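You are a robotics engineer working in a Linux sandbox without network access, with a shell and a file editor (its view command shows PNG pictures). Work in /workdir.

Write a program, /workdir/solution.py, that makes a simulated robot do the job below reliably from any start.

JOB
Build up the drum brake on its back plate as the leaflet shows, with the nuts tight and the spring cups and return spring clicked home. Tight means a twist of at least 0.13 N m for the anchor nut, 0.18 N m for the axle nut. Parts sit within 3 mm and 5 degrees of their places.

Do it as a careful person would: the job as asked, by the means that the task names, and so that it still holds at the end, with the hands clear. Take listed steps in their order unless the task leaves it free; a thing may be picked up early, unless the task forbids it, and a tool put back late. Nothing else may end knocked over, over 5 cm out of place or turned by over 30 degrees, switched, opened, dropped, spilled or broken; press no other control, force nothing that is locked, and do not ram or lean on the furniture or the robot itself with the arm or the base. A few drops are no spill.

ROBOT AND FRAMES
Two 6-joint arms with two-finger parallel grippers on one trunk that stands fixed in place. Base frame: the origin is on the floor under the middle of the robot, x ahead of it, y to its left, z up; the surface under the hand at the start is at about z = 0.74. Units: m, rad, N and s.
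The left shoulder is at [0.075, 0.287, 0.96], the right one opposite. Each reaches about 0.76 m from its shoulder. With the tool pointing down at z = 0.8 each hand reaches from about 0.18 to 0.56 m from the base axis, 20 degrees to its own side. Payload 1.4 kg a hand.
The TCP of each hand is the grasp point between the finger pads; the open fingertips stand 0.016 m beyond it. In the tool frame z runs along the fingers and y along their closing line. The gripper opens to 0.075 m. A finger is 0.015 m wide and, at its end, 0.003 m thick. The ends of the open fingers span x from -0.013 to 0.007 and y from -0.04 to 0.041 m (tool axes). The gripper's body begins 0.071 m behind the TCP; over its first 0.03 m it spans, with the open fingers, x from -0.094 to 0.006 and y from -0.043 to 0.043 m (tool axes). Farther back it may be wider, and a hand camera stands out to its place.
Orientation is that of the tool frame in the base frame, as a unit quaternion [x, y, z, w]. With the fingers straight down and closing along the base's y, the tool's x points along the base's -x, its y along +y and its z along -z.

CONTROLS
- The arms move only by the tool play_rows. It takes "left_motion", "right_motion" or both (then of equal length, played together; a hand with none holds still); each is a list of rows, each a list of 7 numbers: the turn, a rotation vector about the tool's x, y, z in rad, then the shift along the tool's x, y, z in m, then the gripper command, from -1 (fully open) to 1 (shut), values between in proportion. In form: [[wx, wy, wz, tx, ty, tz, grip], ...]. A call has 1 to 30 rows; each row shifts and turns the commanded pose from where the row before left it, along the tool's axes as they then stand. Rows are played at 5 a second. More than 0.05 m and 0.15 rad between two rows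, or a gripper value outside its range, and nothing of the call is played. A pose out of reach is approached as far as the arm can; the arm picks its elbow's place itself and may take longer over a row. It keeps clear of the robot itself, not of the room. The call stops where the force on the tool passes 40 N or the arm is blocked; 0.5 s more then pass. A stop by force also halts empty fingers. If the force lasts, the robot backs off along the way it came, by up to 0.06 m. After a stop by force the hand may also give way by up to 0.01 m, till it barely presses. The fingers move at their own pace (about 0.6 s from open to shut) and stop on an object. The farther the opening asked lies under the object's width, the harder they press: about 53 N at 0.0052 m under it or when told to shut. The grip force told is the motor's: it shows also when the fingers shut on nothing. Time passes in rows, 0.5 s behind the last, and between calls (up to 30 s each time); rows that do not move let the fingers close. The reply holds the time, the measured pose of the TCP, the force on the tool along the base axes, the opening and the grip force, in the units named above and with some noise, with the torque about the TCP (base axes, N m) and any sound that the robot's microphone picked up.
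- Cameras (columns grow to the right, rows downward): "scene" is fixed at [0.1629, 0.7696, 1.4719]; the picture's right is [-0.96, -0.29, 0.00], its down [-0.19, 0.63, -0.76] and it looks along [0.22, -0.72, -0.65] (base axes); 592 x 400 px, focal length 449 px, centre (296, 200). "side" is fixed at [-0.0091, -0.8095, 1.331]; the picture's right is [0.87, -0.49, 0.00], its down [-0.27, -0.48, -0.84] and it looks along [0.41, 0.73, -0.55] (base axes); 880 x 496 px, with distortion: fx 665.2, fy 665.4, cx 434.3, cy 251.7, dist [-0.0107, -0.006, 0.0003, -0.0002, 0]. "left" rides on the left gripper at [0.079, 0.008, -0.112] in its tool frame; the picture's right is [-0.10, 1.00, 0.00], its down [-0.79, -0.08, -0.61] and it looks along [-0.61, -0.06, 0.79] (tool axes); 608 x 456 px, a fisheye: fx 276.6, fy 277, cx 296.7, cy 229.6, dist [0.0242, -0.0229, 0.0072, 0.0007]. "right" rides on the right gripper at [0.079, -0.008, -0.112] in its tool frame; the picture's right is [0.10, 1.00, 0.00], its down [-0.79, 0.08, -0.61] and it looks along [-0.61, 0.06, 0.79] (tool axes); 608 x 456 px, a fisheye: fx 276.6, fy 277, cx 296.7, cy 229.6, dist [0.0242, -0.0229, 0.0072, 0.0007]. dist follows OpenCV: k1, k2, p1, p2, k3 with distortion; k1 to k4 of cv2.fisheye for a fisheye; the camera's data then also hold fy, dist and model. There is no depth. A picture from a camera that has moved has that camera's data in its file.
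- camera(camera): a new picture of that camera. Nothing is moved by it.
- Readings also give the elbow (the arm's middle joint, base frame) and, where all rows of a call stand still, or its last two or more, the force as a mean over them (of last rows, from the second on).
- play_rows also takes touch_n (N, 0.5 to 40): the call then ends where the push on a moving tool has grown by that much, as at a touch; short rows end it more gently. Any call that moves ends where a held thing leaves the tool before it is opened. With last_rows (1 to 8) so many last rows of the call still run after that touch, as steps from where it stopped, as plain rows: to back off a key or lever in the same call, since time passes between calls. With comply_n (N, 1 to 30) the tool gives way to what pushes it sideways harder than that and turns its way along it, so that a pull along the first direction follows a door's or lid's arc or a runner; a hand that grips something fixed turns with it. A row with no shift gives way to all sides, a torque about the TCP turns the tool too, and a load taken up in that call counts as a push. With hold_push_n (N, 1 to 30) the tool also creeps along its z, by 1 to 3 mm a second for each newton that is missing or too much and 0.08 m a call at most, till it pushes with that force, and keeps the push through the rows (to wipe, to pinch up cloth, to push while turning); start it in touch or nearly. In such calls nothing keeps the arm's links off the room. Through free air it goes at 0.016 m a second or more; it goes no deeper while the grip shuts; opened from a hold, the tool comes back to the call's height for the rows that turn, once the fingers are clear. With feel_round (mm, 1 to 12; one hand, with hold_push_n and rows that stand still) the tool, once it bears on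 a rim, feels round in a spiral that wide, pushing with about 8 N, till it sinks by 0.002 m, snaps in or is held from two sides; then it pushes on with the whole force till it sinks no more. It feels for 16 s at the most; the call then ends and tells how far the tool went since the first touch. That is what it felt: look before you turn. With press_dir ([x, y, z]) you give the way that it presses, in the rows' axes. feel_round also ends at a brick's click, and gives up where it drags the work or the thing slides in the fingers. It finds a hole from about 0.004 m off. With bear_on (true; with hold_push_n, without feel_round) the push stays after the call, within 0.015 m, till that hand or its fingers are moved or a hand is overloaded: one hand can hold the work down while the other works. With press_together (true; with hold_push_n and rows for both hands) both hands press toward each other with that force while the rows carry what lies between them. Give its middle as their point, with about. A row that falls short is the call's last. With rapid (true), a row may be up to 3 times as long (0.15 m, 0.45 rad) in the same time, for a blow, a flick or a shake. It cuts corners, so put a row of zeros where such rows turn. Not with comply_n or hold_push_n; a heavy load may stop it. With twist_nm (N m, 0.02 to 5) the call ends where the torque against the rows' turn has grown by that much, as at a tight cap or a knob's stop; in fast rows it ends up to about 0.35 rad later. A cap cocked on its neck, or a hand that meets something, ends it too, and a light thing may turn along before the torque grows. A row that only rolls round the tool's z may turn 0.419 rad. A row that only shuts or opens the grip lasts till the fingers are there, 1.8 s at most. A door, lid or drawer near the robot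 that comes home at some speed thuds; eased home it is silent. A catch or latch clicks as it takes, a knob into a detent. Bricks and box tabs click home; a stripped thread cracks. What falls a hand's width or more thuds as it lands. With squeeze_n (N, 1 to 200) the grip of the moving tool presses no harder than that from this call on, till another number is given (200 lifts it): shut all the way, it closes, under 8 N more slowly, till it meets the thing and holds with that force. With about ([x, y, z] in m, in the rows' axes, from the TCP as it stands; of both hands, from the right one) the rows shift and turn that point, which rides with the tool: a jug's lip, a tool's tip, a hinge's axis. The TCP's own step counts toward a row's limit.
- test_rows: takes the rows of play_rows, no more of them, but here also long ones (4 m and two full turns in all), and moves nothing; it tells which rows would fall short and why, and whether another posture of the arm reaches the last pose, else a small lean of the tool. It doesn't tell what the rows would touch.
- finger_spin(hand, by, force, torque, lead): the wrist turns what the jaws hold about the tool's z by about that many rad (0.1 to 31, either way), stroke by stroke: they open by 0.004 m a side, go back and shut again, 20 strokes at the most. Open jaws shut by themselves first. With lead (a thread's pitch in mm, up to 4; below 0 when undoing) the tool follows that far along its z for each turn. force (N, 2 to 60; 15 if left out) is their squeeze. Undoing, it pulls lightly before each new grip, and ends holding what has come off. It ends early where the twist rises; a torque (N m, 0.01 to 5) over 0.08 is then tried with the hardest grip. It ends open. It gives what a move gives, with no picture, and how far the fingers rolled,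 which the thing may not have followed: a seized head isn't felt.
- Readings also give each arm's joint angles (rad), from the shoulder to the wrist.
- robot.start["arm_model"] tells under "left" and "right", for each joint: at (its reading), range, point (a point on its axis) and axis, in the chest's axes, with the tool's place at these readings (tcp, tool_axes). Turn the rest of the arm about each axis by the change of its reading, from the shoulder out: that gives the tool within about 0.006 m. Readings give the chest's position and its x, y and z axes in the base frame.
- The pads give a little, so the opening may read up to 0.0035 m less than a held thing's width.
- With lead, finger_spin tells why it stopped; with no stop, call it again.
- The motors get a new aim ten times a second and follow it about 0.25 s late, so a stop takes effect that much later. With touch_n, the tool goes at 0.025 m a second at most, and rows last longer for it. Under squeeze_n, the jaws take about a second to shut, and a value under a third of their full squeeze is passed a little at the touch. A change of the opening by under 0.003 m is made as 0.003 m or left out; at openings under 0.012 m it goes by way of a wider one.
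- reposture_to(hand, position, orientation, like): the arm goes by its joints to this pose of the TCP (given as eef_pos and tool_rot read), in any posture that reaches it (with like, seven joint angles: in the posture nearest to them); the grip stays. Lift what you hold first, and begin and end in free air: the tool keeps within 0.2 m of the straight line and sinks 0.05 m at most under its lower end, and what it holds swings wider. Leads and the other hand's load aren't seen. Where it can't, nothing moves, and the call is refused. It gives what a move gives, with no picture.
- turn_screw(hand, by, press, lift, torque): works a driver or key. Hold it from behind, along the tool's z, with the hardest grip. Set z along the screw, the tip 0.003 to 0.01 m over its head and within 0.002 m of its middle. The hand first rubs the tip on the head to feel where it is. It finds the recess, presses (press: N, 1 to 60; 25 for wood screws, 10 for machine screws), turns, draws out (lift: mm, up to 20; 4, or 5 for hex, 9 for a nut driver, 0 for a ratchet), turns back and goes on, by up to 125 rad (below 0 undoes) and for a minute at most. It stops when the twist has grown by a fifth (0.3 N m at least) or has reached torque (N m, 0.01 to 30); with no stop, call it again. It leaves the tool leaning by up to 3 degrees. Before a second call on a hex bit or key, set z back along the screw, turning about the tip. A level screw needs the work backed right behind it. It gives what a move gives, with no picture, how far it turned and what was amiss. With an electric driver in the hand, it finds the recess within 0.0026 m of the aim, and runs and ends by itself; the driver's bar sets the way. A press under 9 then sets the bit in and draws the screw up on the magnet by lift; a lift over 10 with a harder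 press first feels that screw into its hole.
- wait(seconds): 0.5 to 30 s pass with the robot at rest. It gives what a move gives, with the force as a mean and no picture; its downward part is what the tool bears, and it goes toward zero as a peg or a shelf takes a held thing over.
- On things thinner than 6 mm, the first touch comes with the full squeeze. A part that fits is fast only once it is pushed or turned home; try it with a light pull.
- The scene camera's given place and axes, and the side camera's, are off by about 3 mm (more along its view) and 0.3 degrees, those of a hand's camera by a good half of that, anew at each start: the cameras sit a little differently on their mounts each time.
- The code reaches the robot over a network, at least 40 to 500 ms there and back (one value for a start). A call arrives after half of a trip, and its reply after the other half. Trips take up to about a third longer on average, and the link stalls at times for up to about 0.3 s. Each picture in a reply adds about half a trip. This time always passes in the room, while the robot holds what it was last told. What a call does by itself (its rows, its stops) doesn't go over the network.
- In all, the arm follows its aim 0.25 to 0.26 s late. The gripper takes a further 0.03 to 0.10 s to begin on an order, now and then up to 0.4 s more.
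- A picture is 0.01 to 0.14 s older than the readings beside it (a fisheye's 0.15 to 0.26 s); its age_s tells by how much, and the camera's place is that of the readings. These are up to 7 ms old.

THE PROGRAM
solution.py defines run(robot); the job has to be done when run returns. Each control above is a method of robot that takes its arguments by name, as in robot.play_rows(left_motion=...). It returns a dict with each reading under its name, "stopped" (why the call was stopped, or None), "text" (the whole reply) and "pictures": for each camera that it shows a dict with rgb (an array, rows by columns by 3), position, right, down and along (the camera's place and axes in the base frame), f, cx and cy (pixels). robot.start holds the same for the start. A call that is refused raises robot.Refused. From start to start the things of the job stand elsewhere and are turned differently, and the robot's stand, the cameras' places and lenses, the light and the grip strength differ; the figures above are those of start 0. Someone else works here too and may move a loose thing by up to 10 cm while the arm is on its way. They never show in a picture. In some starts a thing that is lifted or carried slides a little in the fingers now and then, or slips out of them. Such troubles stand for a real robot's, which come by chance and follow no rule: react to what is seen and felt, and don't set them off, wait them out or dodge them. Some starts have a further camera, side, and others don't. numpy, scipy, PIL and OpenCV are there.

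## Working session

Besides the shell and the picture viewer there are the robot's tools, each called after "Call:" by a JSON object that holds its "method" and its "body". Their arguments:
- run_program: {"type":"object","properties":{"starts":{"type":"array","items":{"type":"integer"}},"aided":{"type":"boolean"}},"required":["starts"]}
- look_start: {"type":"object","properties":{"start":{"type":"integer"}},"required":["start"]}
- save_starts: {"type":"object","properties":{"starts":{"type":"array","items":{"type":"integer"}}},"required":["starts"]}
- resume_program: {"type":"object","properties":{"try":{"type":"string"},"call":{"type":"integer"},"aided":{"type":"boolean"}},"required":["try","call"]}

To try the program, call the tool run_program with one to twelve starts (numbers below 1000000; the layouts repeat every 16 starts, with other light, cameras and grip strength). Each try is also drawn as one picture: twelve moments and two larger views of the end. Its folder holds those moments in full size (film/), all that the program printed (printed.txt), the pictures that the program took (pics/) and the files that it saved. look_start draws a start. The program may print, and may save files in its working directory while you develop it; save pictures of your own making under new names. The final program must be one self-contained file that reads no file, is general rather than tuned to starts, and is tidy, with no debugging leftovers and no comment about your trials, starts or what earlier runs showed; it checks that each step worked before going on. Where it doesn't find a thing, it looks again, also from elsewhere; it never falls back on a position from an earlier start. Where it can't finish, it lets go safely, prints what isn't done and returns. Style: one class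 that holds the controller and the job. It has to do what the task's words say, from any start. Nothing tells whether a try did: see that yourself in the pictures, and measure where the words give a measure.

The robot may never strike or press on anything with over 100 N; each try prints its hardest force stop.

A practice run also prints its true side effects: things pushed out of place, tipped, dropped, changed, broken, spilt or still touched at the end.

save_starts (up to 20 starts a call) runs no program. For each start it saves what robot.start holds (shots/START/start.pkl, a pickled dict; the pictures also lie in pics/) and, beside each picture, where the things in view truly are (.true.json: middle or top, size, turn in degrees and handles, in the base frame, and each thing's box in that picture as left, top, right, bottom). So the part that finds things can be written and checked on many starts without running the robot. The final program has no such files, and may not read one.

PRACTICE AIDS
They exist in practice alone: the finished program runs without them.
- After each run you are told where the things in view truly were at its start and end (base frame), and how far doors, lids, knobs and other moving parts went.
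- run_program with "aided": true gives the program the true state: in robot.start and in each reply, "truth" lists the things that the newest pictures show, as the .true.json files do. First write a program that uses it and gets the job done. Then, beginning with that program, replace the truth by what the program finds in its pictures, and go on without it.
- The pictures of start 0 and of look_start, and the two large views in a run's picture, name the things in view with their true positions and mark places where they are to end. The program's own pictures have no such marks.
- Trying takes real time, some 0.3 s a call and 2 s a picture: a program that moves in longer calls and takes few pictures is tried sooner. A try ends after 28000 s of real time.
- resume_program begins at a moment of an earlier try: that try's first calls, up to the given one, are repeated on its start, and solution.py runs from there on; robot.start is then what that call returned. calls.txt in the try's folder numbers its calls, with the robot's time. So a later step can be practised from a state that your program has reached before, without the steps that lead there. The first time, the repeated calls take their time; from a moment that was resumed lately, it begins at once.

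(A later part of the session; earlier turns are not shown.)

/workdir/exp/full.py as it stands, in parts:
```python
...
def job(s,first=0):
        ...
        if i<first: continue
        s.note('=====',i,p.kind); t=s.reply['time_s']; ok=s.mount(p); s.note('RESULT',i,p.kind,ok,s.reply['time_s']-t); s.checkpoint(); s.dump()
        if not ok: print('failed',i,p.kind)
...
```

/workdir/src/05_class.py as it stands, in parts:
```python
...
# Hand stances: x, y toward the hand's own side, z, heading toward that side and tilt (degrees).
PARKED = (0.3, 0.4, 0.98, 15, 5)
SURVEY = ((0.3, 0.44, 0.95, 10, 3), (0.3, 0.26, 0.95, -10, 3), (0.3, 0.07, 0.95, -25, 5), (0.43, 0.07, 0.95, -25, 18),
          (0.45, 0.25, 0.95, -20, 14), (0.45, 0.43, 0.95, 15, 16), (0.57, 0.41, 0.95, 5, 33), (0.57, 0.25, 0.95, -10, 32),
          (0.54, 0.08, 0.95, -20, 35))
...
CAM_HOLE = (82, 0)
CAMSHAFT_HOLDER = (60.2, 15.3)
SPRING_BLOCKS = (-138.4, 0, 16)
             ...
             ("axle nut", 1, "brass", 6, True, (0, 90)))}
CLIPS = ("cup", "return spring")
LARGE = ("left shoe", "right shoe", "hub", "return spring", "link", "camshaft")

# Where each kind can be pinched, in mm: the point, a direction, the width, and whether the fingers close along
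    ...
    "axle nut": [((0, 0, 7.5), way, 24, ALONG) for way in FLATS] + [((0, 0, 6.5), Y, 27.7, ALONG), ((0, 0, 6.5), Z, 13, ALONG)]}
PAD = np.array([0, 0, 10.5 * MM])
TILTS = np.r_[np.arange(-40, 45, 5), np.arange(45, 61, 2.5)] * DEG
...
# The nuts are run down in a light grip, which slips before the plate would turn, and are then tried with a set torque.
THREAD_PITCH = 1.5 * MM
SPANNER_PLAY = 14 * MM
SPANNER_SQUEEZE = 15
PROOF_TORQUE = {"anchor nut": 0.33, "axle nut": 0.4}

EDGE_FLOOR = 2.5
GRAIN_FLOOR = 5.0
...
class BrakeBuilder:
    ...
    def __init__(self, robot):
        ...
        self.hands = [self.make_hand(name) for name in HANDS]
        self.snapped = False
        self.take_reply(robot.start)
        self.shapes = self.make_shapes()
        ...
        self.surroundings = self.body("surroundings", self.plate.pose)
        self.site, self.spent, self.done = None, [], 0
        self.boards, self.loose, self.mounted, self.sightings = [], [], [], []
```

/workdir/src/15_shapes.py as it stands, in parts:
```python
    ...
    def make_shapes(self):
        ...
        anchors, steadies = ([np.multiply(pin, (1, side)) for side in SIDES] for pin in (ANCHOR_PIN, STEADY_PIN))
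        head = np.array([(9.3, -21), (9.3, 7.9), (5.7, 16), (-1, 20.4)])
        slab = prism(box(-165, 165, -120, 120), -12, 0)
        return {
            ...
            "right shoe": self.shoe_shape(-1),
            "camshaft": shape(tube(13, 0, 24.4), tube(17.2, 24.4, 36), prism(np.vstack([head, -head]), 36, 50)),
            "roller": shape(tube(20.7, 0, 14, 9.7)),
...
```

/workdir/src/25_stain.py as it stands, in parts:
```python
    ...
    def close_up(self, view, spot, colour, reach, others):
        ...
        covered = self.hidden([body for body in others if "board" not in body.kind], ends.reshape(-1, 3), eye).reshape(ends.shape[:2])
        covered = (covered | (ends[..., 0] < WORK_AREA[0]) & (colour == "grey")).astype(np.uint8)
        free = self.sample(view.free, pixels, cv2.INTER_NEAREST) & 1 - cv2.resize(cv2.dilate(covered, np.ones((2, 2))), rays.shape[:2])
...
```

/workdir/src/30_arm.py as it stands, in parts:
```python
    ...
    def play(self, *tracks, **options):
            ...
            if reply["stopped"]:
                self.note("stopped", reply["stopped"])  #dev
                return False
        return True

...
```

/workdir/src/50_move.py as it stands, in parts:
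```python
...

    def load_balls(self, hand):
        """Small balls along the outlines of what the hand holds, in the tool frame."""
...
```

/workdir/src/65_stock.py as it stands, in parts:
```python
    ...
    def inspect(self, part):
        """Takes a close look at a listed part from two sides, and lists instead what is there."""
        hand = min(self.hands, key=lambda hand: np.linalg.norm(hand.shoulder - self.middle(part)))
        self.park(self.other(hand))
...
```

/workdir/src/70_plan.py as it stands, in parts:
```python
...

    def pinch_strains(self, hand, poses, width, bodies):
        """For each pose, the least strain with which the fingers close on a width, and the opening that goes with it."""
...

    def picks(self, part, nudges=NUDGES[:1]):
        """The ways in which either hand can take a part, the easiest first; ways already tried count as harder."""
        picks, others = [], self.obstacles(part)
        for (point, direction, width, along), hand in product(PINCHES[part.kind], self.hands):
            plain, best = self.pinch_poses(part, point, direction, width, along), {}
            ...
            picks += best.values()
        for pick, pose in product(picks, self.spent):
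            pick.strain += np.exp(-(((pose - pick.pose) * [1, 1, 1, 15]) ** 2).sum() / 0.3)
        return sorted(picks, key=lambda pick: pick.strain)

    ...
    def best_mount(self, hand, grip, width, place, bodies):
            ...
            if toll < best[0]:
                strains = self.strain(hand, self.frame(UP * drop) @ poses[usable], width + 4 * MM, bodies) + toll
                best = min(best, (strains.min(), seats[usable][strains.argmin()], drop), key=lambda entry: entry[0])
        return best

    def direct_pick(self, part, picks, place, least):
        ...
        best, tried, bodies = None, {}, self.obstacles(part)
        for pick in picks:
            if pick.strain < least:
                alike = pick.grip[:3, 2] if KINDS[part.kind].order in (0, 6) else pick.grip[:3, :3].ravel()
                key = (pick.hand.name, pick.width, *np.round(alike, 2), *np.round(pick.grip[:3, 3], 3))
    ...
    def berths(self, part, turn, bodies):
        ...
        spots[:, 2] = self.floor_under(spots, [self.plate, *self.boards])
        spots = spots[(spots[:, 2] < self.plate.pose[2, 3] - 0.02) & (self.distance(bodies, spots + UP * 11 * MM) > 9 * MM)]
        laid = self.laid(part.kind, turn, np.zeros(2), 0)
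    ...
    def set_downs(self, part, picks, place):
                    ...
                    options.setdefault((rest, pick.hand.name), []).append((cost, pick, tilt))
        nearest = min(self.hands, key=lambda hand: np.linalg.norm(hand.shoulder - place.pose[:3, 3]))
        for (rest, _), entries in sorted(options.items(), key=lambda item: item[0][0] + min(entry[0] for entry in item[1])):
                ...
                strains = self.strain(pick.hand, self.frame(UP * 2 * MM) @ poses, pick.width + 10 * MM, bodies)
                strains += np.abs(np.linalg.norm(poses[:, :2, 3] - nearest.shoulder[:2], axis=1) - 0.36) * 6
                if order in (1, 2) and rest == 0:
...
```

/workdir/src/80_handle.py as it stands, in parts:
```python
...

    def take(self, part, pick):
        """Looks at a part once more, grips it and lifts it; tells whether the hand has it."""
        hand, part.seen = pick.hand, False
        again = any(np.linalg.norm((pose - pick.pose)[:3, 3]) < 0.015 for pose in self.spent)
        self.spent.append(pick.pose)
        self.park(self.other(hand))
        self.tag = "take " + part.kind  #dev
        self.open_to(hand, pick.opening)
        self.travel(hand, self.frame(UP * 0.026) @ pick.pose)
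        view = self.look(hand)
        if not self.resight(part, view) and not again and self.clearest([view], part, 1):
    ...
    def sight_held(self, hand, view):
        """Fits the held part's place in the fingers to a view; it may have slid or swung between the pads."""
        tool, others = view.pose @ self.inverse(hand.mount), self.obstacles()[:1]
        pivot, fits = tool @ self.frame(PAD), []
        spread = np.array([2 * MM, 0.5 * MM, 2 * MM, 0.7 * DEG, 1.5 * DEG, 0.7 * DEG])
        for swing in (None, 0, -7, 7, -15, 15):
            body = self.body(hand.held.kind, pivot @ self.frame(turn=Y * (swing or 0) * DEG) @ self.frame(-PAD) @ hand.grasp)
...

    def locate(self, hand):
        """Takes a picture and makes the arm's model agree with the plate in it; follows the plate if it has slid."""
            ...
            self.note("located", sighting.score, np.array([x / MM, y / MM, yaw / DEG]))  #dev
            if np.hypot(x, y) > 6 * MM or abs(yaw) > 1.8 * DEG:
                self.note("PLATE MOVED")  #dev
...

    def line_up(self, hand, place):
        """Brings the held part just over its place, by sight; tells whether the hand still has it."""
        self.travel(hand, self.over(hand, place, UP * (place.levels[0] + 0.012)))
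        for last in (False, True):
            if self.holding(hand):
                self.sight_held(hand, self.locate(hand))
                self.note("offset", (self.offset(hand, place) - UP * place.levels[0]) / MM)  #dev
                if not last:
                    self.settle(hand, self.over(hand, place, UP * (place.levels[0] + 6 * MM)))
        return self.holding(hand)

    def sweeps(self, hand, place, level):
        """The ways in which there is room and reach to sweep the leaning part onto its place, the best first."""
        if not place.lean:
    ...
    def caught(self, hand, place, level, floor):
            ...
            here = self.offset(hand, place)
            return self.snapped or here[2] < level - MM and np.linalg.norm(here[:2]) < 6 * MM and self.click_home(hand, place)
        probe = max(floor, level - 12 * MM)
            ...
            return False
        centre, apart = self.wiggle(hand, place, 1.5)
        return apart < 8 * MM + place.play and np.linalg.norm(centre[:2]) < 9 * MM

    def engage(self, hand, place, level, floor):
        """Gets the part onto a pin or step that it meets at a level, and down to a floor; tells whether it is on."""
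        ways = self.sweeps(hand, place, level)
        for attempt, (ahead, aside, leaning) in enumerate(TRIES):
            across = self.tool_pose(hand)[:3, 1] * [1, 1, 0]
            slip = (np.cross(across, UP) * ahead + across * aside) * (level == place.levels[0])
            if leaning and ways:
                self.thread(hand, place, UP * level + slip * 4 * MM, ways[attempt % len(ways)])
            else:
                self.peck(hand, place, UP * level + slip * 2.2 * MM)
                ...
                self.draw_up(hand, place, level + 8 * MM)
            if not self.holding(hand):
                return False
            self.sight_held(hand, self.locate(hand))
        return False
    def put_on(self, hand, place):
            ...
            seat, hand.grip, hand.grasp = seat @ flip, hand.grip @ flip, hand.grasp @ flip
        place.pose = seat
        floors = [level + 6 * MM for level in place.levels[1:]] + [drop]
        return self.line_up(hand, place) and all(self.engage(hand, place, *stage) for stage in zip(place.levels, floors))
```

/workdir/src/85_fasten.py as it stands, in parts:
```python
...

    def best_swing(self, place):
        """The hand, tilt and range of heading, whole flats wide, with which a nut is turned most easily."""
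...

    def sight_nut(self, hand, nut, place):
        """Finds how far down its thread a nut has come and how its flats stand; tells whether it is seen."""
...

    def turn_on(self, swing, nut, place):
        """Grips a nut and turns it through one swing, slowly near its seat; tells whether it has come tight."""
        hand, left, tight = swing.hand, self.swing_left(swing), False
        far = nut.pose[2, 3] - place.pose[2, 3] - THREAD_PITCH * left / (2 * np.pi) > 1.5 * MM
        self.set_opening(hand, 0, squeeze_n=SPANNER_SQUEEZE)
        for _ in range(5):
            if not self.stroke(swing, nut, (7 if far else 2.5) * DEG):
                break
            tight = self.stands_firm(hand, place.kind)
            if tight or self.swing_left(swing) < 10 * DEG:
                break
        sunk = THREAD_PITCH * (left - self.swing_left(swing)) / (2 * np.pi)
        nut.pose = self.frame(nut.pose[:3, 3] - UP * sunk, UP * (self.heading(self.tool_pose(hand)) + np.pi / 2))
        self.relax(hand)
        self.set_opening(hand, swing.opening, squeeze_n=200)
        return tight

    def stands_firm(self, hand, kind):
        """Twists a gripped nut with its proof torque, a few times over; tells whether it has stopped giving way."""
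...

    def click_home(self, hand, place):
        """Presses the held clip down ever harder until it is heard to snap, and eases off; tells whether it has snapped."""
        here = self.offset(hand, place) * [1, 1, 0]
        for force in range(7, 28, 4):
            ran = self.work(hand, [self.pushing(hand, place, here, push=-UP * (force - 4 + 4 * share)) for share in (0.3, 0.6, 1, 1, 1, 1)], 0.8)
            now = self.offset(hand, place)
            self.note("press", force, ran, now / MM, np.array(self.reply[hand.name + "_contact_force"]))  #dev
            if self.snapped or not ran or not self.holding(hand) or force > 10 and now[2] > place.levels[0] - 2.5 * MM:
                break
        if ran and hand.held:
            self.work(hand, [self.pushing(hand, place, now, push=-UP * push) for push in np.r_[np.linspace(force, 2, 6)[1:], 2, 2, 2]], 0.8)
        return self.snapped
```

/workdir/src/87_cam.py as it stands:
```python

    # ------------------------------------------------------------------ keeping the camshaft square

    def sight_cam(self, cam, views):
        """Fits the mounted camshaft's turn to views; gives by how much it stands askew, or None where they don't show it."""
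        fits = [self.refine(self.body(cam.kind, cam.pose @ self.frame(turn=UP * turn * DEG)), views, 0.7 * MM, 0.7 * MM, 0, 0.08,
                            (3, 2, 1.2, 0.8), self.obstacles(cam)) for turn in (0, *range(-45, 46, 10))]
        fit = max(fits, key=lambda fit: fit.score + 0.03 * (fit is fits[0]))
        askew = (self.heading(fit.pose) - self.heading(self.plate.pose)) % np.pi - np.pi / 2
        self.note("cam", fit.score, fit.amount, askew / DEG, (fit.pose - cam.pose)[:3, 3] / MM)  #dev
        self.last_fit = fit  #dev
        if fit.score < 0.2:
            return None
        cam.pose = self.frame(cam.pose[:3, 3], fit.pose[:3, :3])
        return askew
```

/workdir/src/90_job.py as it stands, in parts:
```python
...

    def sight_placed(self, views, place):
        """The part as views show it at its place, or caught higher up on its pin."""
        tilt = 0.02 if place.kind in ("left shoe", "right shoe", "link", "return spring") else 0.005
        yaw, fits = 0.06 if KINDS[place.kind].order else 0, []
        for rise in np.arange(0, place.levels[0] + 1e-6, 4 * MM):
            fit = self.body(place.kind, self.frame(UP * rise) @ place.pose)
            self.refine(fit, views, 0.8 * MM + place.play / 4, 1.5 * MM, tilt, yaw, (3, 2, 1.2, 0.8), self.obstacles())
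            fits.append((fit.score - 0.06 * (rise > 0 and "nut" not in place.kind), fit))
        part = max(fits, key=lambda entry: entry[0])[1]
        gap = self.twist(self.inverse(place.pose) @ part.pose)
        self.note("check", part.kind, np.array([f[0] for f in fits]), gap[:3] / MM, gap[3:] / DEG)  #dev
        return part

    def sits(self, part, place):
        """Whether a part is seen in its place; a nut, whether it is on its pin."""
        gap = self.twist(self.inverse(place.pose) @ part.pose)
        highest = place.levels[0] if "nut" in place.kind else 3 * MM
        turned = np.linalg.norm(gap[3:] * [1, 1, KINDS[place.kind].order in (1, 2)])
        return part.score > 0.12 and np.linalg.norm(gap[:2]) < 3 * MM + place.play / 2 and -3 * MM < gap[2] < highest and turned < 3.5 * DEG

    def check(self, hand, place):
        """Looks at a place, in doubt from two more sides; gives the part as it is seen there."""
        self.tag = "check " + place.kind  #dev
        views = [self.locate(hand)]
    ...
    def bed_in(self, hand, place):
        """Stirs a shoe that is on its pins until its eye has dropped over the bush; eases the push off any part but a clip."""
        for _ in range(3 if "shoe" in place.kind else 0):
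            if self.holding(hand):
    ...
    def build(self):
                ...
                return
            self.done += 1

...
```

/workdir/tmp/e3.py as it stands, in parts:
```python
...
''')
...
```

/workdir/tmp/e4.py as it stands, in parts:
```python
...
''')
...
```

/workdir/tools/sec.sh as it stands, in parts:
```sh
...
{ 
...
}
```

```bash
cd /workdir; export OMP_NUM_THREADS=1 OPENBLAS_NUM_THREADS=1; cp -r src tmp/src_bak3; cat > tmp/e1.py <<'E'
import sys; sys.path.insert(0,'/workdir/tools')
from ed import *
# --- constants
sub('src/05_class.py','''CAMSHAFT_HOLDER =''','''CAM_HEAD = np.array([(9.3, -21), (9.3, 7.9), (5.7, 16), (-1, 20.4)])
TABLE_EDGES = (-200, -410)
CAMSHAFT_HOLDER =''')
sub('src/15_shapes.py','''        head = np.array([(9.3, -21), (9.3, 7.9), (5.7, 16), (-1, 20.4)])\n''','')
sub('src/15_shapes.py','np.vstack([head, -head])','np.vstack([CAM_HEAD, -CAM_HEAD])')
sub('src/05_class.py','''PAD = np''','''CAM_PINCHES = [((0, 0, 45), way, 2 * np.abs(CAM_HEAD @ way[:2]).max(), ALONG)
               for way in [(np.sin(angle), np.cos(angle), 0) for angle in np.array([-36, -24, -12, 5, 19, 33, 45, 90]) * DEG]]
PAD = np''')
sub('src/05_class.py','''THREAD_PITCH = 1.5 * MM
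''','''THREAD_PITCH = 1.5 * MM
THREAD_LENGTH = 9 * MM
''')
sub('src/05_class.py','''PROOF_TORQUE = {"anchor nut": 0.33, "axle nut": 0.4}
''','''PROOF_TORQUE = {"anchor nut": 0.33, "axle nut": 0.4}
CLICK_FORCES = (20, 24, 28)
''')
sub('src/05_class.py','''PARKED = (0.3, 0.4, 0.98, 15, 5)
''','''PARKED = (0.3, 0.4, 0.98, 15, 5)
DETOURS = ((0.36, 0.2, 1.0, -10, 5), (0.4, 0.05, 1.0, -30, 10), PARKED)
''')
sub('src/05_class.py','self.site, self.spent, self.done = None, [], 0','self.site, self.spent, self.stops, self.done = None, [], 0, 0')
# --- stain
sub('src/25_stain.py','''        covered = (covered | (ends[..., 0] < WORK_AREA[0]) & (colour == "grey")).astype(np.uint8)''',
'''        off_table = (self.carry(self.inverse(self.surroundings.pose), ends)[..., :2] < np.multiply(TABLE_EDGES, MM)).any(-1)
        covered = (covered | off_table & (colour == "grey")).astype(np.uint8)''')
# --- arm
sub('src/30_arm.py','''                self.note("stopped", reply["stopped"])  #dev
''','''                self.note("stopped", reply["stopped"])  #dev
                self.stops += 1
''')
# --- routes
method('src/50_move.py','route','''
    def passage(self, hand, start, pose):
        """A way between two poses, up, across and down, as low as leaves room: the room that it lacks, and its legs with their paces."""
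        bodies, load, best = self.obstacles(), self.load_balls(hand), None
        for level in (0, *np.arange(0.84, 1.05, 0.03)):
            up, down = (self.raised(hand, end, max(level - end[2, 3], 0)) for end in (start, pose))
            across = np.linspace(up[-1], down[-1], 25)
            room = self.gaps(hand, np.vstack([up, across, down[::-1]]), hand.opening, bodies, load)[0].min(1)
            ends = np.r_[room[:len(up)] - min(room[0] - 0.003, 0.012), room[-len(down):] - min(room[-1] - 0.003, 0.012)]
            travelled = np.linalg.norm(np.diff(self.forward(hand, across)[:, :3], axis=0) * [0.1, 0.1, 0.1, 1], axis=(1, 2)).sum()
            lack = -min(room[len(up):-len(down)].min() - min(0.025, 0.004 + 0.3 * travelled), ends.min())
            if best is None or lack < best[0] - 0.001:
                best = lack, [(up, 0.45), (across[[0, -1]], 1.0), (down[::-1], 0.45)]
            if lack <= 0:
                break
        return best

    def route(self, hand, pose):
        """Rows of true joint angles to a pose, by a detour where the direct passage is too tight."""
        start = self.tool_pose(hand)
        lack, legs = self.passage(hand, start, pose)
        for stance in DETOURS:
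            if lack > 5 * MM:
                via = self.stance(hand, *stance)
                first, second = self.passage(hand, start, via), self.passage(hand, via, pose)
                if max(first[0], second[0]) < lack - 3 * MM:
                    lack, legs = max(first[0], second[0]), first[1] + second[1]
        self.note("route", hand.name, -lack / MM, len(legs))  #dev
        rows = [self.spaced(hand, corners, pace) for corners, pace in legs if np.abs(corners[0] - corners[-1]).max() > 1e-4]
        return np.vstack([*rows, legs[-1][0][-1:]])
''')
# --- plans
method('src/70_plan.py','pinch_strains','''
    def can_rise(self, hand, poses, opening, bodies):
        """Whether the hand has the reach and the room to go straight up from each pose."""
        joints = self.solve(hand, self.frame(UP * 0.03) @ poses)
        free = self.slack(joints) > 0.02
        if free.any():
            free[free] = self.gaps(hand, joints[free], opening, bodies, limit=0.005, alone=True)[0].min(1) > MM
        return free

    def pinch_strains(self, hand, poses, width, bodies):
        """For each pose, the least strain with which the fingers close on a width, and the opening that goes with it."""
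        spares, shut = np.array([18, 12, 7]) * MM, self.strain(hand, poses, width, bodies)
        free, strains = np.isfinite(shut), np.full((3, len(poses)), np.inf)
        free[free] = self.can_rise(hand, poses[free], width + spares[-1], bodies)
        for row, spare, toll in zip(strains, spares, (0, 0.25, 0.8)):
            row[free] = np.maximum(shut[free], self.strain(hand, poses[free], width + spare, bodies)) + toll
        return strains.min(0), width + spares[strains.argmin(0)]
''')
sub('src/70_plan.py','''    def picks(self, part, nudges=NUDGES[:1]):
        """The ways in which either hand can take a part, the easiest first; ways already tried count as harder."""''',
'''    def staleness(self, poses):
        """How much harder each tool pose counts for being like one that has been tried for this place already."""
        return sum(np.exp(-(((poses - pose) * [1, 1, 1, 15]) ** 2).sum((-2, -1)) / 0.3) for pose in self.spent)

    def picks(self, part, nudges=NUDGES[:1], pinches=None):
        """The ways in which either hand can take a part, the easiest first."""''')
sub('src/70_plan.py','product(PINCHES[part.kind], self.hands)','product(pinches or PINCHES[part.kind], self.hands)')
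sub('src/70_plan.py','''        for pick, pose in product(picks, self.spent):
            pick.strain += np.exp(-(((pose - pick.pose) * [1, 1, 1, 15]) ** 2).sum() / 0.3)
''','''        for pick in picks:
            pick.strain += self.staleness(pick.pose)
''')
sub('src/70_plan.py','''poses[usable], width + 4 * MM, bodies) + toll
''','''poses[usable], width + 4 * MM, bodies) + toll
                strains += self.staleness(poses[usable])
''')
sub('src/70_plan.py','''        spots = spots[(spots[:, 2] < self.plate.pose[2, 3] - 0.02) & (self.distance(bodies, spots + UP * 11 * MM) > 9 * MM)]''',
'''        spots = spots[(spots[:, 0] > 0.285) & (spots[:, 2] < self.plate.pose[2, 3] - 0.02)]
        spots = spots[self.distance(bodies, spots + UP * 11 * MM) > 9 * MM]''')
sub('src/70_plan.py','''                strains += np.abs(np.linalg.norm(poses''','''                free = np.flatnonzero(np.isfinite(strains))
                strains[free[~self.can_rise(pick.hand, poses[free], pick.width + 10 * MM, bodies)]] = np.inf
                strains += np.abs(np.linalg.norm(poses''')
# --- handling
sub('src/80_handle.py','''        tool, others = view.pose @ self.inverse(hand.mount), self.obstacles()[:1]
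        pivot, fits''','''        tool, others = view.pose @ self.inverse(hand.mount), self.obstacles()[:1]
        if hand.held.kind == "return spring":
            return self.sight_held_spring(hand, view, tool)
        pivot, fits''')
sub('src/80_handle.py','''    def locate(self, hand):''','''    def sight_held_spring(self, hand, view, tool):
        body = self.body(hand.held.kind, tool @ hand.grasp)
        pivot, spread = self.frame(self.carry(tool, PAD), body.pose[:3, :3]), (0.7 * MM, 2 * MM, 1.5 * MM, 0.025, 0.06, 0.02)
        match = self.align(self.close_up_of(view, body, 0.01, ()), body, spread, pivot, (6, 4, 3, 2, 1.5, 1.2))
        self.note("held spring", match, self.twist(self.inverse(tool @ hand.grasp) @ body.pose) * [1e3, 1e3, 1e3, 57, 57, 57])  #dev
        if match > 0.78:
            hand.grip = self.inverse(tool) @ body.pose

    def locate(self, hand):''')
sub('src/80_handle.py','np.hypot(x, y) > 6 * MM or abs(yaw) > 1.8 * DEG','np.hypot(x, y) > 12 * MM or abs(yaw) > 3 * DEG')
method('src/80_handle.py','line_up','''
    def line_up(self, hand, place):
        """Brings the held part just over its place, by sight; tells whether it has got there."""
        stops = self.stops
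        self.travel(hand, self.forward(hand, self.raised(hand, self.over(hand, place, UP * (place.levels[0] + 0.012)), 0.01)[-1]))
        for last in (False, True):
            if self.holding(hand) and self.stops < stops + 2:
                self.sight_held(hand, self.locate(hand))
                self.note("offset", (self.offset(hand, place) - UP * place.levels[0]) / MM)  #dev
                if not last:
                    self.settle(hand, self.over(hand, place, UP * (place.levels[0] + 6 * MM)))
        return self.holding(hand) and self.stops < stops + 2
''')
sub('src/80_handle.py','''        centre, apart = self.wiggle(hand, place, 1.5)
        return apart < 8 * MM + place.play and np.linalg.norm(centre[:2]) < 9 * MM
''','''        centre, apart = self.wiggle(hand, place, 1.5)
        place.pin = np.r_[centre[:2], floor]
        return apart < 8 * MM + place.play and np.linalg.norm(centre[:2]) < 9 * MM

    def centre(self, hand, place):
        """Holds a part that is loose on its pin in the middle of its play, just clear of its seat."""
        for _ in range(8):
            self.settle(hand, self.over(hand, place, place.pin + UP * MM), np.inf)
            self.note("centred", (self.offset(hand, place) - place.pin) / MM)  #dev
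            if np.linalg.norm((self.offset(hand, place) - place.pin)[:2]) < 1.1 * MM:
                break
''')
sub('src/80_handle.py','''        ways = self.sweeps(hand, place, level)
        for attempt''','''        ways, stops = self.sweeps(hand, place, level), self.stops
        for attempt''')
sub('src/80_handle.py','''            if not self.holding(hand):
                return False
            self.sight_held(hand, self.locate(hand))''','''            if not self.holding(hand) or self.stops > stops + 3:
                return False
            self.sight_held(hand, self.locate(hand))''')
sub('src/80_handle.py','''        place.pose = seat
''','''        place.pose = seat
        self.spent.append(seat @ self.inverse(hand.grip))
''')
# --- fastening
method('src/85_fasten.py','click_home','''
    def click_home(self, hand, place):
        """Presses the held clip down, each time harder, until it is heard to snap, and eases off; tells whether it has snapped."""
        def press(spot, forces):
            self.work(hand, [self.pushing(hand, place, spot, push=-UP * force) for force in forces], 0.8)
            self.note("press", max(forces), self.offset(hand, place) / MM, self.snapped)  #dev

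        here = self.offset(hand, place) * [1, 1, 0]
        press(here, (4, 5, 6, 7, 7, 7))
        for force in CLICK_FORCES:
            if not self.snapped and self.holding(hand) and self.offset(hand, place)[2] < place.levels[0] - 2.5 * MM:
                press(here, np.r_[np.linspace(7, force, 9)[1:], np.full(6, force), np.linspace(force, 5, 6)[1:], 5, 5])
        if self.holding(hand):
            press(self.offset(hand, place), (3, 2, 2, 2))
        return self.snapped
''')
method('src/85_fasten.py','best_swing','''
    def swings(self, place):
        """The hands, tilts and ranges of heading, whole flats wide, with which a nut can be turned: unlike ones, the easiest first."""
        nut, bodies, options = self.body(place.kind, place.pose), self.obstacles(), []
        opening = PINCHES[place.kind][0][2] * MM + SPANNER_PLAY
        levels = ((-3 * MM, [self.plate]), (6 * MM, bodies), (place.levels[0] + 0.012, bodies))
        for hand in self.hands:
            headings = np.arctan2(*(place.pose[:3, 3] - hand.shoulder)[1::-1]) + np.arange(-120, 121, 5) * DEG
            for tilt in TILTS[TILTS > -10 * DEG]:
                strains = np.max([self.strain(hand, self.spanner(nut, headings, tilt, rise), opening, near) for rise, near in levels], axis=0)
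                for flats in (1, 2, 3):
                    worst = np.lib.stride_tricks.sliding_window_view(strains, 12 * flats + 1).max(1)
                    options += [Record(hand=hand, tilt=tilt, end=end, span=flats * 60 * DEG, opening=opening, cost=cost + 1.5 / flats)
                                for end, cost in zip(headings, worst) if np.isfinite(cost)]
        while options:
            best = min(options, key=lambda option: option.cost)
            yield best
            options = [option for option in options if option.hand is not best.hand or abs(option.tilt - best.tilt) > 12 * DEG
                       or abs(option.end + option.span / 2 - best.end - best.span / 2) > 28 * DEG]
''')
method('src/85_fasten.py','sight_nut','''
    def sight_nut(self, hand, nut):
        """Finds how a nut's flats stand."""
        view, fits = self.locate(hand), []
        for turn in (0, 20, -20):
            fit = self.body(nut.kind, nut.pose @ self.frame(turn=UP * turn * DEG))
            self.refine(fit, [view], 0.4 * MM, 2 * MM, 0, 0.1, (2, 1.2, 0.8), self.obstacles())
            fits.append((fit.score - 0.03 * bool(turn), fit))
        merit, fit = max(fits, key=lambda entry: entry[0])
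        self.note("nut", np.array([f[0] for f in fits]), (fit.pose - nut.pose)[:3, 3] / MM, nut.left / MM, (self.heading(fit.pose) - self.heading(nut.pose)) / DEG)  #dev
        self.tr(self.middle(nut))  #dev
        if merit > 0.15:
            nut.pose = self.frame(nut.pose[:3, 3], UP * self.heading(fit.pose))
''')
method('src/85_fasten.py','turn_on','''
    def turn_on(self, swing, nut, place):
        """Grips a nut and turns it through one swing, slowly near its seat; tells whether it has stopped turning."""
        hand, left, firm = swing.hand, self.swing_left(swing), False
        far = nut.left - THREAD_PITCH * left / (2 * np.pi) > 0.4 * MM
        self.set_opening(hand, 0, squeeze_n=SPANNER_SQUEEZE)
        for _ in range(5):
            if not self.stroke(swing, nut, (7 if far else 2.5) * DEG):
                break
            firm = self.stands_firm(hand, place.kind)
            if firm or self.swing_left(swing) < 10 * DEG:
                break
        nut.left -= THREAD_PITCH * (left - self.swing_left(swing)) / (2 * np.pi)
        nut.pose = self.frame(place.pose[:3, 3] + UP * max(nut.left, 0), UP * (self.heading(self.tool_pose(hand)) + np.pi / 2))
        self.relax(hand)
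        self.set_opening(hand, swing.opening, squeeze_n=200)
        return firm
''')
method('src/85_fasten.py','screw','''
    def run_down(self, swing, nut, place):
        """Turns a nut on, swing by swing, until it stops turning; tells whether it has."""
        hand, firm = swing.hand, False
        self.note("swing", hand.name, swing.tilt / DEG, swing.end / DEG, swing.span / DEG, swing.cost)  #dev
        self.park(self.other(hand))
        self.open_to(hand, swing.opening)
        self.travel(hand, self.spanner(nut, swing.end + swing.span, swing.tilt, 0.014))
        for count in range(int(24 * np.pi / swing.span)):
            if count % round(2 * np.pi / swing.span) == 0:
                self.sight_nut(hand, nut)
            self.swing_back(swing, nut)
            firm = self.turn_on(swing, nut, place)
            if firm or nut.left < -3 * THREAD_PITCH:
                break
        self.note("ran down", firm, nut.left / MM)  #dev
        self.rise(hand, 0.045)
        return firm

    def screw(self, nut, place):
        """Runs a nut that sits on its pin down the thread; tells whether it is tight.

        Where it stops turning before the thread's length is run down, it is tried again from other sides."""
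        nut.left, firm = THREAD_LENGTH, False
        nut.pose = self.frame(place.pose[:3, 3] + UP * nut.left, UP * self.heading(nut.pose))
        for swing in islice(self.swings(place), 4):
            firm = self.run_down(swing, nut, place)
            if nut.left < 0.15 * THREAD_PITCH:
                break
        return firm and nut.left < THREAD_PITCH
''')
# --- job
method('src/90_job.py','sight_placed','''
    def sight_placed(self, views, place):
        """The part as views show it at its place, or caught higher up on its pin."""
        tilt, yaw = 0.02 if place.kind in ("left shoe", "right shoe", "link") else 0.005, 0.06 if KINDS[place.kind].order else 0
        fits, others = [], self.obstacles()
        for rise, snapping in [(0, True)] + [(rise, False) for rise in np.arange(0, place.levels[0] + 1e-6, 4 * MM)]:
            fit = self.body(place.kind, self.frame(UP * rise) @ place.pose)
            if snapping:
                self.snap(fit, views[-1], 2 * MM + place.play, (X, Y, 0.1 * Z))
            self.refine(fit, views, 0.8 * MM + place.play / 4, 1.5 * MM, tilt, yaw, (3, 2, 1.2, 0.8), others)
            fits.append((fit.score - 0.04 * snapping - 0.06 * (rise > 0 and "nut" not in place.kind), fit))
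        part = max(fits, key=lambda entry: entry[0])[1]
        gap = self.twist(self.inverse(place.pose) @ part.pose)
        self.note("check", part.kind, np.array([f[0] for f in fits]), gap[:3] / MM, gap[3:] / DEG)  #dev
        return part
''')
E
python tmp/e1.py; cat >> src/87_cam.py <<'E'

    def turn_cam(self, cam, askew):
        """Grips the camshaft lightly by its head and turns it back, as far as there is room and reach for that."""
        axis, others, options = self.frame(cam.pose[:3, 3]), self.obstacles(cam), []
        turns = axis @ self.frames(np.zeros(3), self.spin(2, -askew * np.linspace(0, 1, 9))) @ self.inverse(axis)
        for pick in self.picks(cam, NUDGES, CAM_PINCHES)[:40]:
            strains = self.strain(pick.hand, turns @ pick.pose, pick.opening, others)
            options.append((pick.strain + np.minimum(strains, 6).mean(), pick, turns[np.isfinite(np.cumsum(strains))]))
        if options:
            _, pick, turns = min(options, key=lambda option: option[0])
            hand = pick.hand
            self.note("turn cam", hand.name, pick.strain, pick.width / MM, self.tilt(pick.pose) / DEG, len(turns))  #dev
            self.hover(pick)
            self.locate(hand)
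            self.settle(hand, pick.pose, 1.6 * MM, self.led(hand, self.line(hand, pick.pose)))
            if self.shut(hand, pick.width, SPANNER_SQUEEZE):
                rows = self.aim_for(hand, self.solve(hand, turns @ self.tool_pose(hand)))
                self.work(hand, np.vstack([np.repeat(rows, 2, 0), np.tile(rows[-1], (8, 1))]), 1.1)
                self.relax(hand)
                cam.pose = turns[-1] @ cam.pose
            self.let_go(hand)

    def square_cam(self):
        """Looks whether the camshaft stands square, and turns it back where it has been nudged; tells whether it does now."""
        cam, self.spent = next(part for part in self.mounted if part.kind == "camshaft"), []
        self.tag = "square cam"  #dev
        for tries_left in range(5, -1, -1):
            hand = self.nearer_hand(cam)
            self.park(self.other(hand))
            self.open_to(hand, FULL_OPENING)
            askew = self.sight_cam(cam, [self.locate(hand) for side in SIDES if self.approach(hand, cam, side)])
            self.tr(self.middle(cam), 0.01)  #dev
            if askew is None or abs(askew) < (2.2 if tries_left > 2 else 3) * DEG or not tries_left:
                return askew is not None and abs(askew) < 5 * DEG
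            self.turn_cam(cam, askew)
E
cat > tmp/e2.py <<'E'
import sys; sys.path.insert(0,'/workdir/tools')
from ed import *
method('src/87_cam.py','sight_cam','''
    def sight_cam(self, cam, views):
        """Fits the mounted camshaft's turn to views; gives by how much it stands askew, or None where they don't show it."""
        fits = [self.body(cam.kind, cam.pose @ self.frame(turn=UP * turn * DEG)) for turn in range(-50, 51, 10) if views]
        for fit, reaches in product(fits, ((3, 2), (1.2, 0.8))):
            self.refine(fit, views, 0.6 * MM, 0.6 * MM, 0, 0.15, reaches, self.obstacles(cam))
        fit = max(fits, key=lambda fit: fit.score, default=None)
        self.last_fit = fit  #dev
        if fit is None or fit.score < 0.18:
            return None
        cam.pose = self.frame(cam.pose[:3, 3], fit.pose[:3, :3])
        self.note("cam", fit.score, fit.amount, (self.heading(cam.pose) - self.heading(self.plate.pose)) / DEG % 180 - 90, (fit.pose - cam.pose)[:3, 3] / MM)  #dev
        return (self.heading(cam.pose) - self.heading(self.plate.pose)) % np.pi - np.pi / 2
''')
sub('src/80_handle.py','''        hand, part.seen = pick.hand, False
        again = any(np.linalg.norm((pose - pick.pose)[:3, 3]) < 0.015 for pose in self.spent)
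        self.spent.append(pick.pose)
        self.park(self.other(hand))
        self.tag = "take " + part.kind  #dev
        self.open_to(hand, pick.opening)
        self.travel(hand, self.frame(UP * 0.026) @ pick.pose)
''','''        hand, part.seen = pick.hand, False
        again = any(np.linalg.norm((pose - pick.pose)[:3, 3]) < 0.015 for pose in self.spent)
        self.tag = "take " + part.kind  #dev
        self.hover(pick)
''')
sub('src/80_handle.py','''    def take(self, part, pick):''','''    def hover(self, pick):
        """Brings the open fingers over a pick."""
        self.spent.append(pick.pose)
        self.park(self.other(pick.hand))
        self.open_to(pick.hand, pick.opening)
        self.travel(pick.hand, self.frame(UP * 0.026) @ pick.pose)

    def take(self, part, pick):''')
sub('src/50_move.py','''    def load_balls(self, hand):''','''    def nearer_hand(self, body):
        return min(self.hands, key=lambda hand: np.linalg.norm(hand.shoulder - body.pose[:3, 3]))

    def load_balls(self, hand):''')
sub('src/65_stock.py','''hand = min(self.hands, key=lambda hand: np.linalg.norm(hand.shoulder - self.middle(part)))''','hand = self.nearer_hand(part)')
sub('src/70_plan.py','''nearest = min(self.hands, key=lambda hand: np.linalg.norm(hand.shoulder - place.pose[:3, 3]))''','nearest = self.nearer_hand(place)')
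sub('tools/harness.py',"t.get('turn')","t.get('yaw')")
E
python tmp/e2.py; cat tools/dev.py; sed -n 1,60p tools/stock.py
```

```text
import sys,glob,os,pickle,json
sys.path.insert(0,'/workdir/tools')
import numpy as np, cv2
from montage import montage
np.set_printoptions(precision=3,suppress=True,linewidth=200)
def source():
    fs=sorted(glob.glob('/workdir/src/[0-9]*.py')); return ''.join(open(f).read() for f in fs)
def load():
    import types; p='/tmp/sol_mod_%d.py'%os.getpid(); open(p,'w').write(source()); m=types.ModuleType('sol_mod'); sys.modules['sol_mod']=m
    exec(compile(source(),p,'exec'),m.__dict__); return m
def pic(path):
    c=json.load(open(path.replace('.png','.json'))); c['rgb']=cv2.imread(path)[:,:,::-1].copy(); return c
def overlay(J,view,bodies,others=(),s=3,crop=None,gamma=0.8,size=None):
    e=J.visible_edges(view,bodies,others)
    if crop is None:
        if len(e.pixels)==0: crop=(0,0,608,300)
        elif size: c=((e.pixels.min(0)+e.pixels.max(0))/2).astype(int); crop=(max(0,c[0]-size//2),max(0,c[1]-size//2),max(0,c[0]-size//2)+size,max(0,c[1]-size//2)+size)
        else: a=np.maximum(e.pixels.min(0)-10,0).astype(int); b=(e.pixels.max(0)+10).astype(int); crop=(*a,*b)
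    im=view.rgb[crop[1]:crop[3],crop[0]:crop[2],::-1]; im=(255*(im/255.)**gamma).astype(np.uint8)
    im=cv2.resize(im,None,fx=s,fy=s,interpolation=cv2.INTER_CUBIC)
    if len(e.pixels):
        sup=J.edge_support(view,e)[0]
        for p,k in zip(e.pixels,sup):
            q=((p-crop[:2]+0.5)*s-0.5); cv2.circle(im,tuple(np.round(q*16).astype(int)),12,(0,255,0) if k>0.4 else (0,0,255),-1,cv2.LINE_AA,4)
    return im
# offline stock on cached pipe; caches loose list in tmp/pipe/RUN.loose
import sys; sys.path.insert(0,'/workdir/tools')
from pipe import *
def tilt(p): return np.arccos(np.clip(p.pose[2,2],-1,1))/DEG
def report(J,T,run):
    out=[]; used=set()
    for t in T:
        k=NAME[t['name']]; d=lambda p:np.linalg.norm((J.middle(p)-t['centre'])[:2]); p=min(J.loose,key=d)
        if d(p)>(.03 if 'shoe' in k else .014): out.append('MISS %s t%s %s'%(k,t.get('tilt'),np.round(t['centre'],3))); continue
        used.add(id(p))
        if p.kind!=k: out.append('%s t%s as %s %.2f/%.2f'%(k,t.get('tilt'),p.kind,p.odds.get(k,0),p.odds[p.kind]))
    rest=['%s %.2f (%.2f %.2f)'%(p.kind,p.odds[p.kind],*(J.middle(p)-J.plate.pose[:3,3])[:2]) for p in J.loose if id(p) not in used]
    print(run[4:],'L%d'%(int(run.split('start')[1])%16),'; '.join(out),'|| extra:','; '.join(rest),flush=True)
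def withstock(run,**k):
    J,V,T=get(run,**k); J.loose=[]
    for kind,pose,odds in pickle.load(open('tmp/pipe/%s.loose'%run,'rb')): b=J.body(kind,pose); b.odds=odds; J.loose.append(b)
    return J,V,T
if __name__=='__main__':
    for run in sys.argv[1:]:
        run=[r for r in RUNS if r.endswith('start'+run)][0]; J,V,T=get(run); J.take_stock(V); report(J,T,run)
        pickle.dump([(b.kind,b.pose,b.odds) for b in J.loose],open('tmp/pipe/%s.loose'%run,'wb'))
```

```bash
cd /workdir; export OMP_NUM_THREADS=1 OPENBLAS_NUM_THREADS=1; cat > tmp/e3.py <<'E'
import sys; sys.path.insert(0,'/workdir/tools')
from ed import *
sub('src/85_fasten.py','''        self.set_opening(hand, 0, squeeze_n=SPANNER_SQUEEZE)
        for _ in range(5):
            if not self.stroke''','''        self.set_opening(hand, 0, squeeze_n=SPANNER_SQUEEZE)
        nut.gone = hand.width < swing.opening - SPANNER_PLAY - 4 * MM
        for _ in range(0 if nut.gone else 5):
            if not self.stroke''')
sub('src/85_fasten.py','''            if firm or nut.left < -3 * THREAD_PITCH:
''','''            if firm or nut.gone:
''')
sub('src/85_fasten.py','''        nut.left, firm = THREAD_LENGTH, False
''','''        nut.left, nut.gone, firm = THREAD_LENGTH, False, False
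''')
sub('src/05_class.py','''CLIPS = ("cup", "return spring")
''','''CLIPS = ("cup", "return spring")
ROUND_THE_CAM = ("camshaft", "roller", "return spring")
''')
sub('src/05_class.py','''        self.snapped = False
        self.take_reply''','''        self.snapped, self.cam_square = False, True
        self.take_reply''')
method('src/90_job.py','sits','''
    def sits(self, part, place):
        """Whether a part is seen in its place; a nut, whether it is on its pin; a clip, whether it was heard to snap home."""
        if place.kind in CLIPS:
            return self.snapped
        gap = self.twist(self.inverse(place.pose) @ part.pose)
        highest = place.levels[0] if "nut" in place.kind else 3 * MM
        turned = np.linalg.norm(gap[3:] * [1, 1, KINDS[place.kind].order == 1])
        return part.score > 0.12 and np.linalg.norm(gap[:2]) < 3 * MM + place.play and -3.5 * MM < gap[2] < highest and turned < 3.5 * DEG
''')
sub('src/90_job.py','''        """Stirs a shoe that is on its pins until its eye has dropped over the bush; eases the push off any part but a clip."""
''','''        """Stirs a shoe until its eye has dropped over the bush, centres a steady spring, and eases the push off any part but a clip."""
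        if place.kind == "steady spring":
            self.centre(hand, place)
''')
method('src/90_job.py','mount','''
    def secure(self, part, place):
        """Tightens a nut that sits on its pin, and lists a part that sits as mounted; tells whether it is."""
        if "nut" in place.kind and not self.screw(part, place):
            return False
        self.mounted.append(part if "shoe" in place.kind or "nut" in place.kind else self.body(place.kind, place.pose))
        return True

    def mount(self, place):
        """Gets a part onto its place and fastens it, anew where that fails; tells whether it sits there."""
        self.site, self.spent = place, []
        for _ in range(6):
            hand = self.bring(place)
            if hand is None:
                return False
            on = self.put_on(hand, place)
            self.note("PUT", on)  #dev
            if on:
                self.bed_in(hand, place)
            elif self.holding(hand):
                self.put_aside(hand)
                continue
            left = self.body(place.kind, place.pose) if self.holding(hand) else self.loose.pop()
            self.let_go(hand)
            if np.linalg.norm((self.middle(left) - self.carry(place.pose, left.shape.centre))[:2]) < 0.03:
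                part = self.check(hand, place)
                if not self.sits(part, place):
                    left = part if part.score > 0.2 and part.kind != "return spring" else left
                elif self.secure(part, place):
                    return True
                elif not part.gone:
                    return False
            self.note("NOT SEATED")  #dev
            self.list_loose(left)
            left.seen = left.score > 0.2
        return False
''')
sub('src/90_job.py','''                return
            self.done += 1
''','''                return
            if place.kind in ROUND_THE_CAM:
                self.cam_square = self.square_cam()
            self.done += 1
''')
sub('src/90_job.py','''        undone = [place.kind for place in self.places()][self.done:]
''','''        undone = [place.kind for place in self.places()][self.done:] + ["camshaft set square"] * (not self.cam_square)
''')
sub('exp/full.py',"ok=s.mount(p); s.note(","ok=s.mount(p); ok and p.kind in ROUND_THE_CAM and s.note('SQUARE',s.square_cam()); s.note(")
E
python tmp/e3.py; sed -n 1,40p tools/pipe.py; . tools/sec.sh; for s in 66 67 71; do grep -E " (stock|large) camshaft" runs/020_start$s/log.txt | head -14 | cut -d' ' -f4- | cut -c1-120; W=130 sec $s 5 | grep -E "inspected|plan|RESULT|resight" | head -8; done
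```

```text
# offline: calibrate + boards from a run's survey pictures; cached in tmp/pipe/RUN.pkl
import sys; sys.path.insert(0,'/workdir/tools')
from runs import *
import re,time
NAME={'anchor bush':'anchor bush','left trailer brakeshoe':'left shoe','right trailer brakeshoe':'right shoe','cam roller':'roller','blue steady spring':'steady spring','flanged cam bush':'cam bush','brake camshaft':'camshaft','anchor link':'link','alloy hub':'hub','black axle washer':'washer','spring cup':'cup','anchor nut':'anchor nut'}
def truths(vs):
    T={}
    for v in vs:
        t=v.truth
        for x in (t['things'] if isinstance(t,dict) else t or []): T[x['name'],tuple(np.round(x['centre'],2))]=x
    return list(T.values())
def make(run):
    J,V,_=loadrun('runs/'+run,repose=False,only=lambda k:k['tag']=='survey')
    g=re.search(r'plate \S+ \[(.*?)\]',open('runs/%s/log.txt'%run).read()).group(1); J.plate_guess=np.r_[[float(x) for x in g.split()][:2],.79]; J.plate.pose=J.frame(J.plate_guess); J.boards=[]
    for h in J.hands: J.set_model(h,np.zeros(23))
    J.calibrate(V[:18]); c0=J.chi
    for v in V[18:]:
        J.repose(v); s=J.sight_plate(v,10); v.fields=None; J.sightings+=[s] if s else []
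    J.calibrate_arms(J.sightings,True); c1=J.chi
    for v in V: J.repose(v)
    J.find_boards(V,J.edge_maps(V)); T=truths(V); l=max([t['centre'] for t in T if t['name']=='blue steady spring'],key=lambda c:c[1])
    print(run,'chi %.1f %.1f %.1f n %d'%(c0,c1,J.chi,len(J.sightings)),'plate err',((J.plate.pose[:3,3]-[l[0]-.025,l[1]-.2,.79])/MM).round(1),'yaw %.2f'%(J.twist(J.plate.pose)[5]/DEG),[round(b.score,2) for b in J.boards],(J.twist(J.inverse(J.plate.pose)@J.boards[0].pose)*1000)[[0,1,5]].round(1),flush=True)
    os.makedirs('tmp/pipe',exist_ok=True)
    pickle.dump(dict(plate=J.plate.pose,models=[h.model for h in J.hands],boards=[(b.kind,b.pose) for b in J.boards],poses={v.n:v.pose for v in V},sightings=[{**vars(x),'hand':x.hand.name} for x in J.sightings]),open('tmp/pipe/%s.pkl'%run,'wb'))
def get(run,only=lambda k:k['tag']=='survey'):
    J,V,_=loadrun('runs/'+run,repose=False,only=only); c=pickle.load(open('tmp/pipe/%s.pkl'%run,'rb')); J.plate.pose=J.surroundings.pose=c['plate']; J.boards=[J.body(*b) for b in c['boards']]
    for h,m in zip(J.hands,c['models']): J.set_model(h,m)
    H={h.name:h for h in J.hands}; J.sightings=[R(**{**x,'hand':H[x['hand']]}) for x in c['sightings']]
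    for v in V:
        J.repose(v); v.pose=c['poses'].get(v.n,v.pose)
    return J,V,truths(V)
RUNS=['017_start%d'%s for s in (32,33,34,35,36,37,39,40,41,44,45,46)]+['016_start%d'%s for s in (22,26,27,31)]
if __name__=='__main__':
    for r in sys.argv[1:]: make(r)
large camshaft [0.2544 0.3544 0.7604] 0.0866
large camshaft [0.2545 0.333 0.7705] 0.039
large camshaft [0.5337 -0.4116 0.7661] 0.0471
large camshaft [0.2551 0.3177 0.7643] 0.0425
large camshaft [0.543 -0.3867 0.7727] 0.0382
large camshaft [0.2534 0.3617 0.7791] 0.0698
large camshaft [0.2533 0.331 0.7716] 0.0602
large camshaft [0.5528 -0.4127 0.7714] 0.0256
large camshaft [0.5502 -0.3847 0.7715] 0.0221
large camshaft [0.2515 0.4637 0.7912] 0.0503
stock camshaft [0.6539 0.3848 0.7712] 0.876 {'camshaft': 0.09}
stock camshaft [0.3695 0.0958 0.7522] 88.5 {'camshaft': 0.21, 'anchor nut': -0.05, 'cup': 0.01, 'roller': 0.13}
large camshaft [0.3189 -0.4498 0.7845] 0.115
large camshaft [0.2444 -0.3854 0.7627] 0.133
237 inspected camshaft [0.3631 0.096 0.7504] 86 0.317 camshaft/86:0.32 camshaft/86:0.32 camshaft/87:0.27
237 plan camshaft ('right', 0.53, 10) True
243 resight camshaft 0.206 [-0.04 -1.28 0.14]
265 inspected camshaft [0.4121 -0.3643 0.7631] 86 0.33 camshaft/86:0.33 camshaft/86:0.30 camshaft/86:0.25
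265 plan camshaft ('right', 1.42, 50) True
267 resight camshaft 0 [3.90 -4.04 2.69]
271 inspected camshaft [0.4119 -0.3642 0.7635] 86 0.307 camshaft/86:0.31 camshaft/86:0.31 camshaft/87:0.27
271 plan camshaft ('right', 2.33, 50) True
large camshaft [0.383 0.3544 0.7659] 0.422
large camshaft [0.2553 -0.3149 0.7635] 0.0717
large camshaft [0.5175 -0.4446 0.7685] 0.0616
large camshaft [0.5434 -0.439 0.7678] 0.0288
large camshaft [0.2548 0.3065 0.764] 0.0812
large camshaft [0.2546 -0.3158 0.7731] 0.0827
large camshaft [0.383 0.3544 0.7659] 0.422
large camshaft [0.5357 -0.463 0.7829] 0.0532
large camshaft [0.2534 0.3158 0.7832] 0.108
large camshaft [0.2534 0.3479 0.776] 0.0493
stock camshaft [0.383 0.3544 0.7659] 1.4 {'camshaft': 0.42}
large camshaft [0.2642 -0.4435 0.7925] 0.142
large camshaft [0.3004 -0.4913 0.7642] 0.109
large camshaft [0.284 -0.4857 0.7623] 0.177
239 inspected camshaft [0.3845 0.3535 0.7655] 8.54e-07 0.354 camshaft/0:0.35 camshaft/0:0.33 camshaft/1:0.31
239 plan camshaft ('left', 0.25, 48) False
241 resight camshaft 0.309 [0.87 1.34 -0.97]
251 inspected camshaft [0.3816 0.3551 0.7653] 1.21e-06 0.331 camshaft/0:0.33 camshaft/0:0.33 camshaft/1:0.30
251 plan camshaft ('left', 0.17, 35) False
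253 resight camshaft 0.405 [-0.5044 0.5276 -0.1851]
269 inspected anchor nut [0.4271 0.0699 0.7493] 90 0.28 anchor nut/90:0.28 cup/90:0.26 cup/90:0.26
282 inspected cup [0.2574 -0.4817 0.751] 104 0.281 anchor nut/75:0.26 roller/81:0.25 cup/81:0.24
large camshaft [0.3437 -0.0454 0.7657] 0.406
large camshaft [0.3351 -0.4637 0.7495] 0.0509
large camshaft [0.3455 -0.4639 0.7571] 0.15
large camshaft [0.5352 -0.4702 0.759] -0.0109
large camshaft [0.5393 -0.4526 0.7743] 0.0298
large camshaft [0.3299 -0.4614 0.7625] 0.143
large camshaft [0.3455 -0.4639 0.7571] 0.149
large camshaft [0.5333 -0.4653 0.7711] -0.00773
large camshaft [0.3991 -0.4158 0.7777] 0.123
large camshaft [0.5417 -0.4534 0.7742] 0.0301
stock camshaft [0.3437 -0.0454 0.7657] 0.764 {'camshaft': 0.41}
large camshaft [0.3785 -0.4713 0.766] 0.0535
large camshaft [0.4084 -0.4518 0.7665] 0.0514
large camshaft [0.3735 -0.4847 0.749] 0.0539
265 inspected washer [0.3948 -0.2905 0.7649] 0 0.527 washer/0:0.53 cup/180:0.23 cup/180:0.23
323 inspected anchor nut [0.3482 -0.4695 0.7637] 74.5 0.257 cup/90:0.23 cup/90:0.23 anchor nut/90:0.22
391 inspected roller [0.3293 -0.2708 0.7524] 43.2 0.333 roller/43:0.33 roller/0:0.23 roller/0:0.23
396 inspected anchor nut [0.696 0.36 0.75] 39.9 0.25 roller/90:0.19 anchor nut/90:0.18 cup/39:0.18
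400 inspected cup [0.3238 0.2082 0.7448] 1.21e-06 0.524 cup/0:0.52 cup/180:0.40 cup/180:0.40
405 inspected washer [0.3944 -0.291 0.7651] 1.71e-06 0.552 washer/0:0.55 cup/180:0.24 cup/180:0.24
405 RESULT 5 camshaft False 420
```

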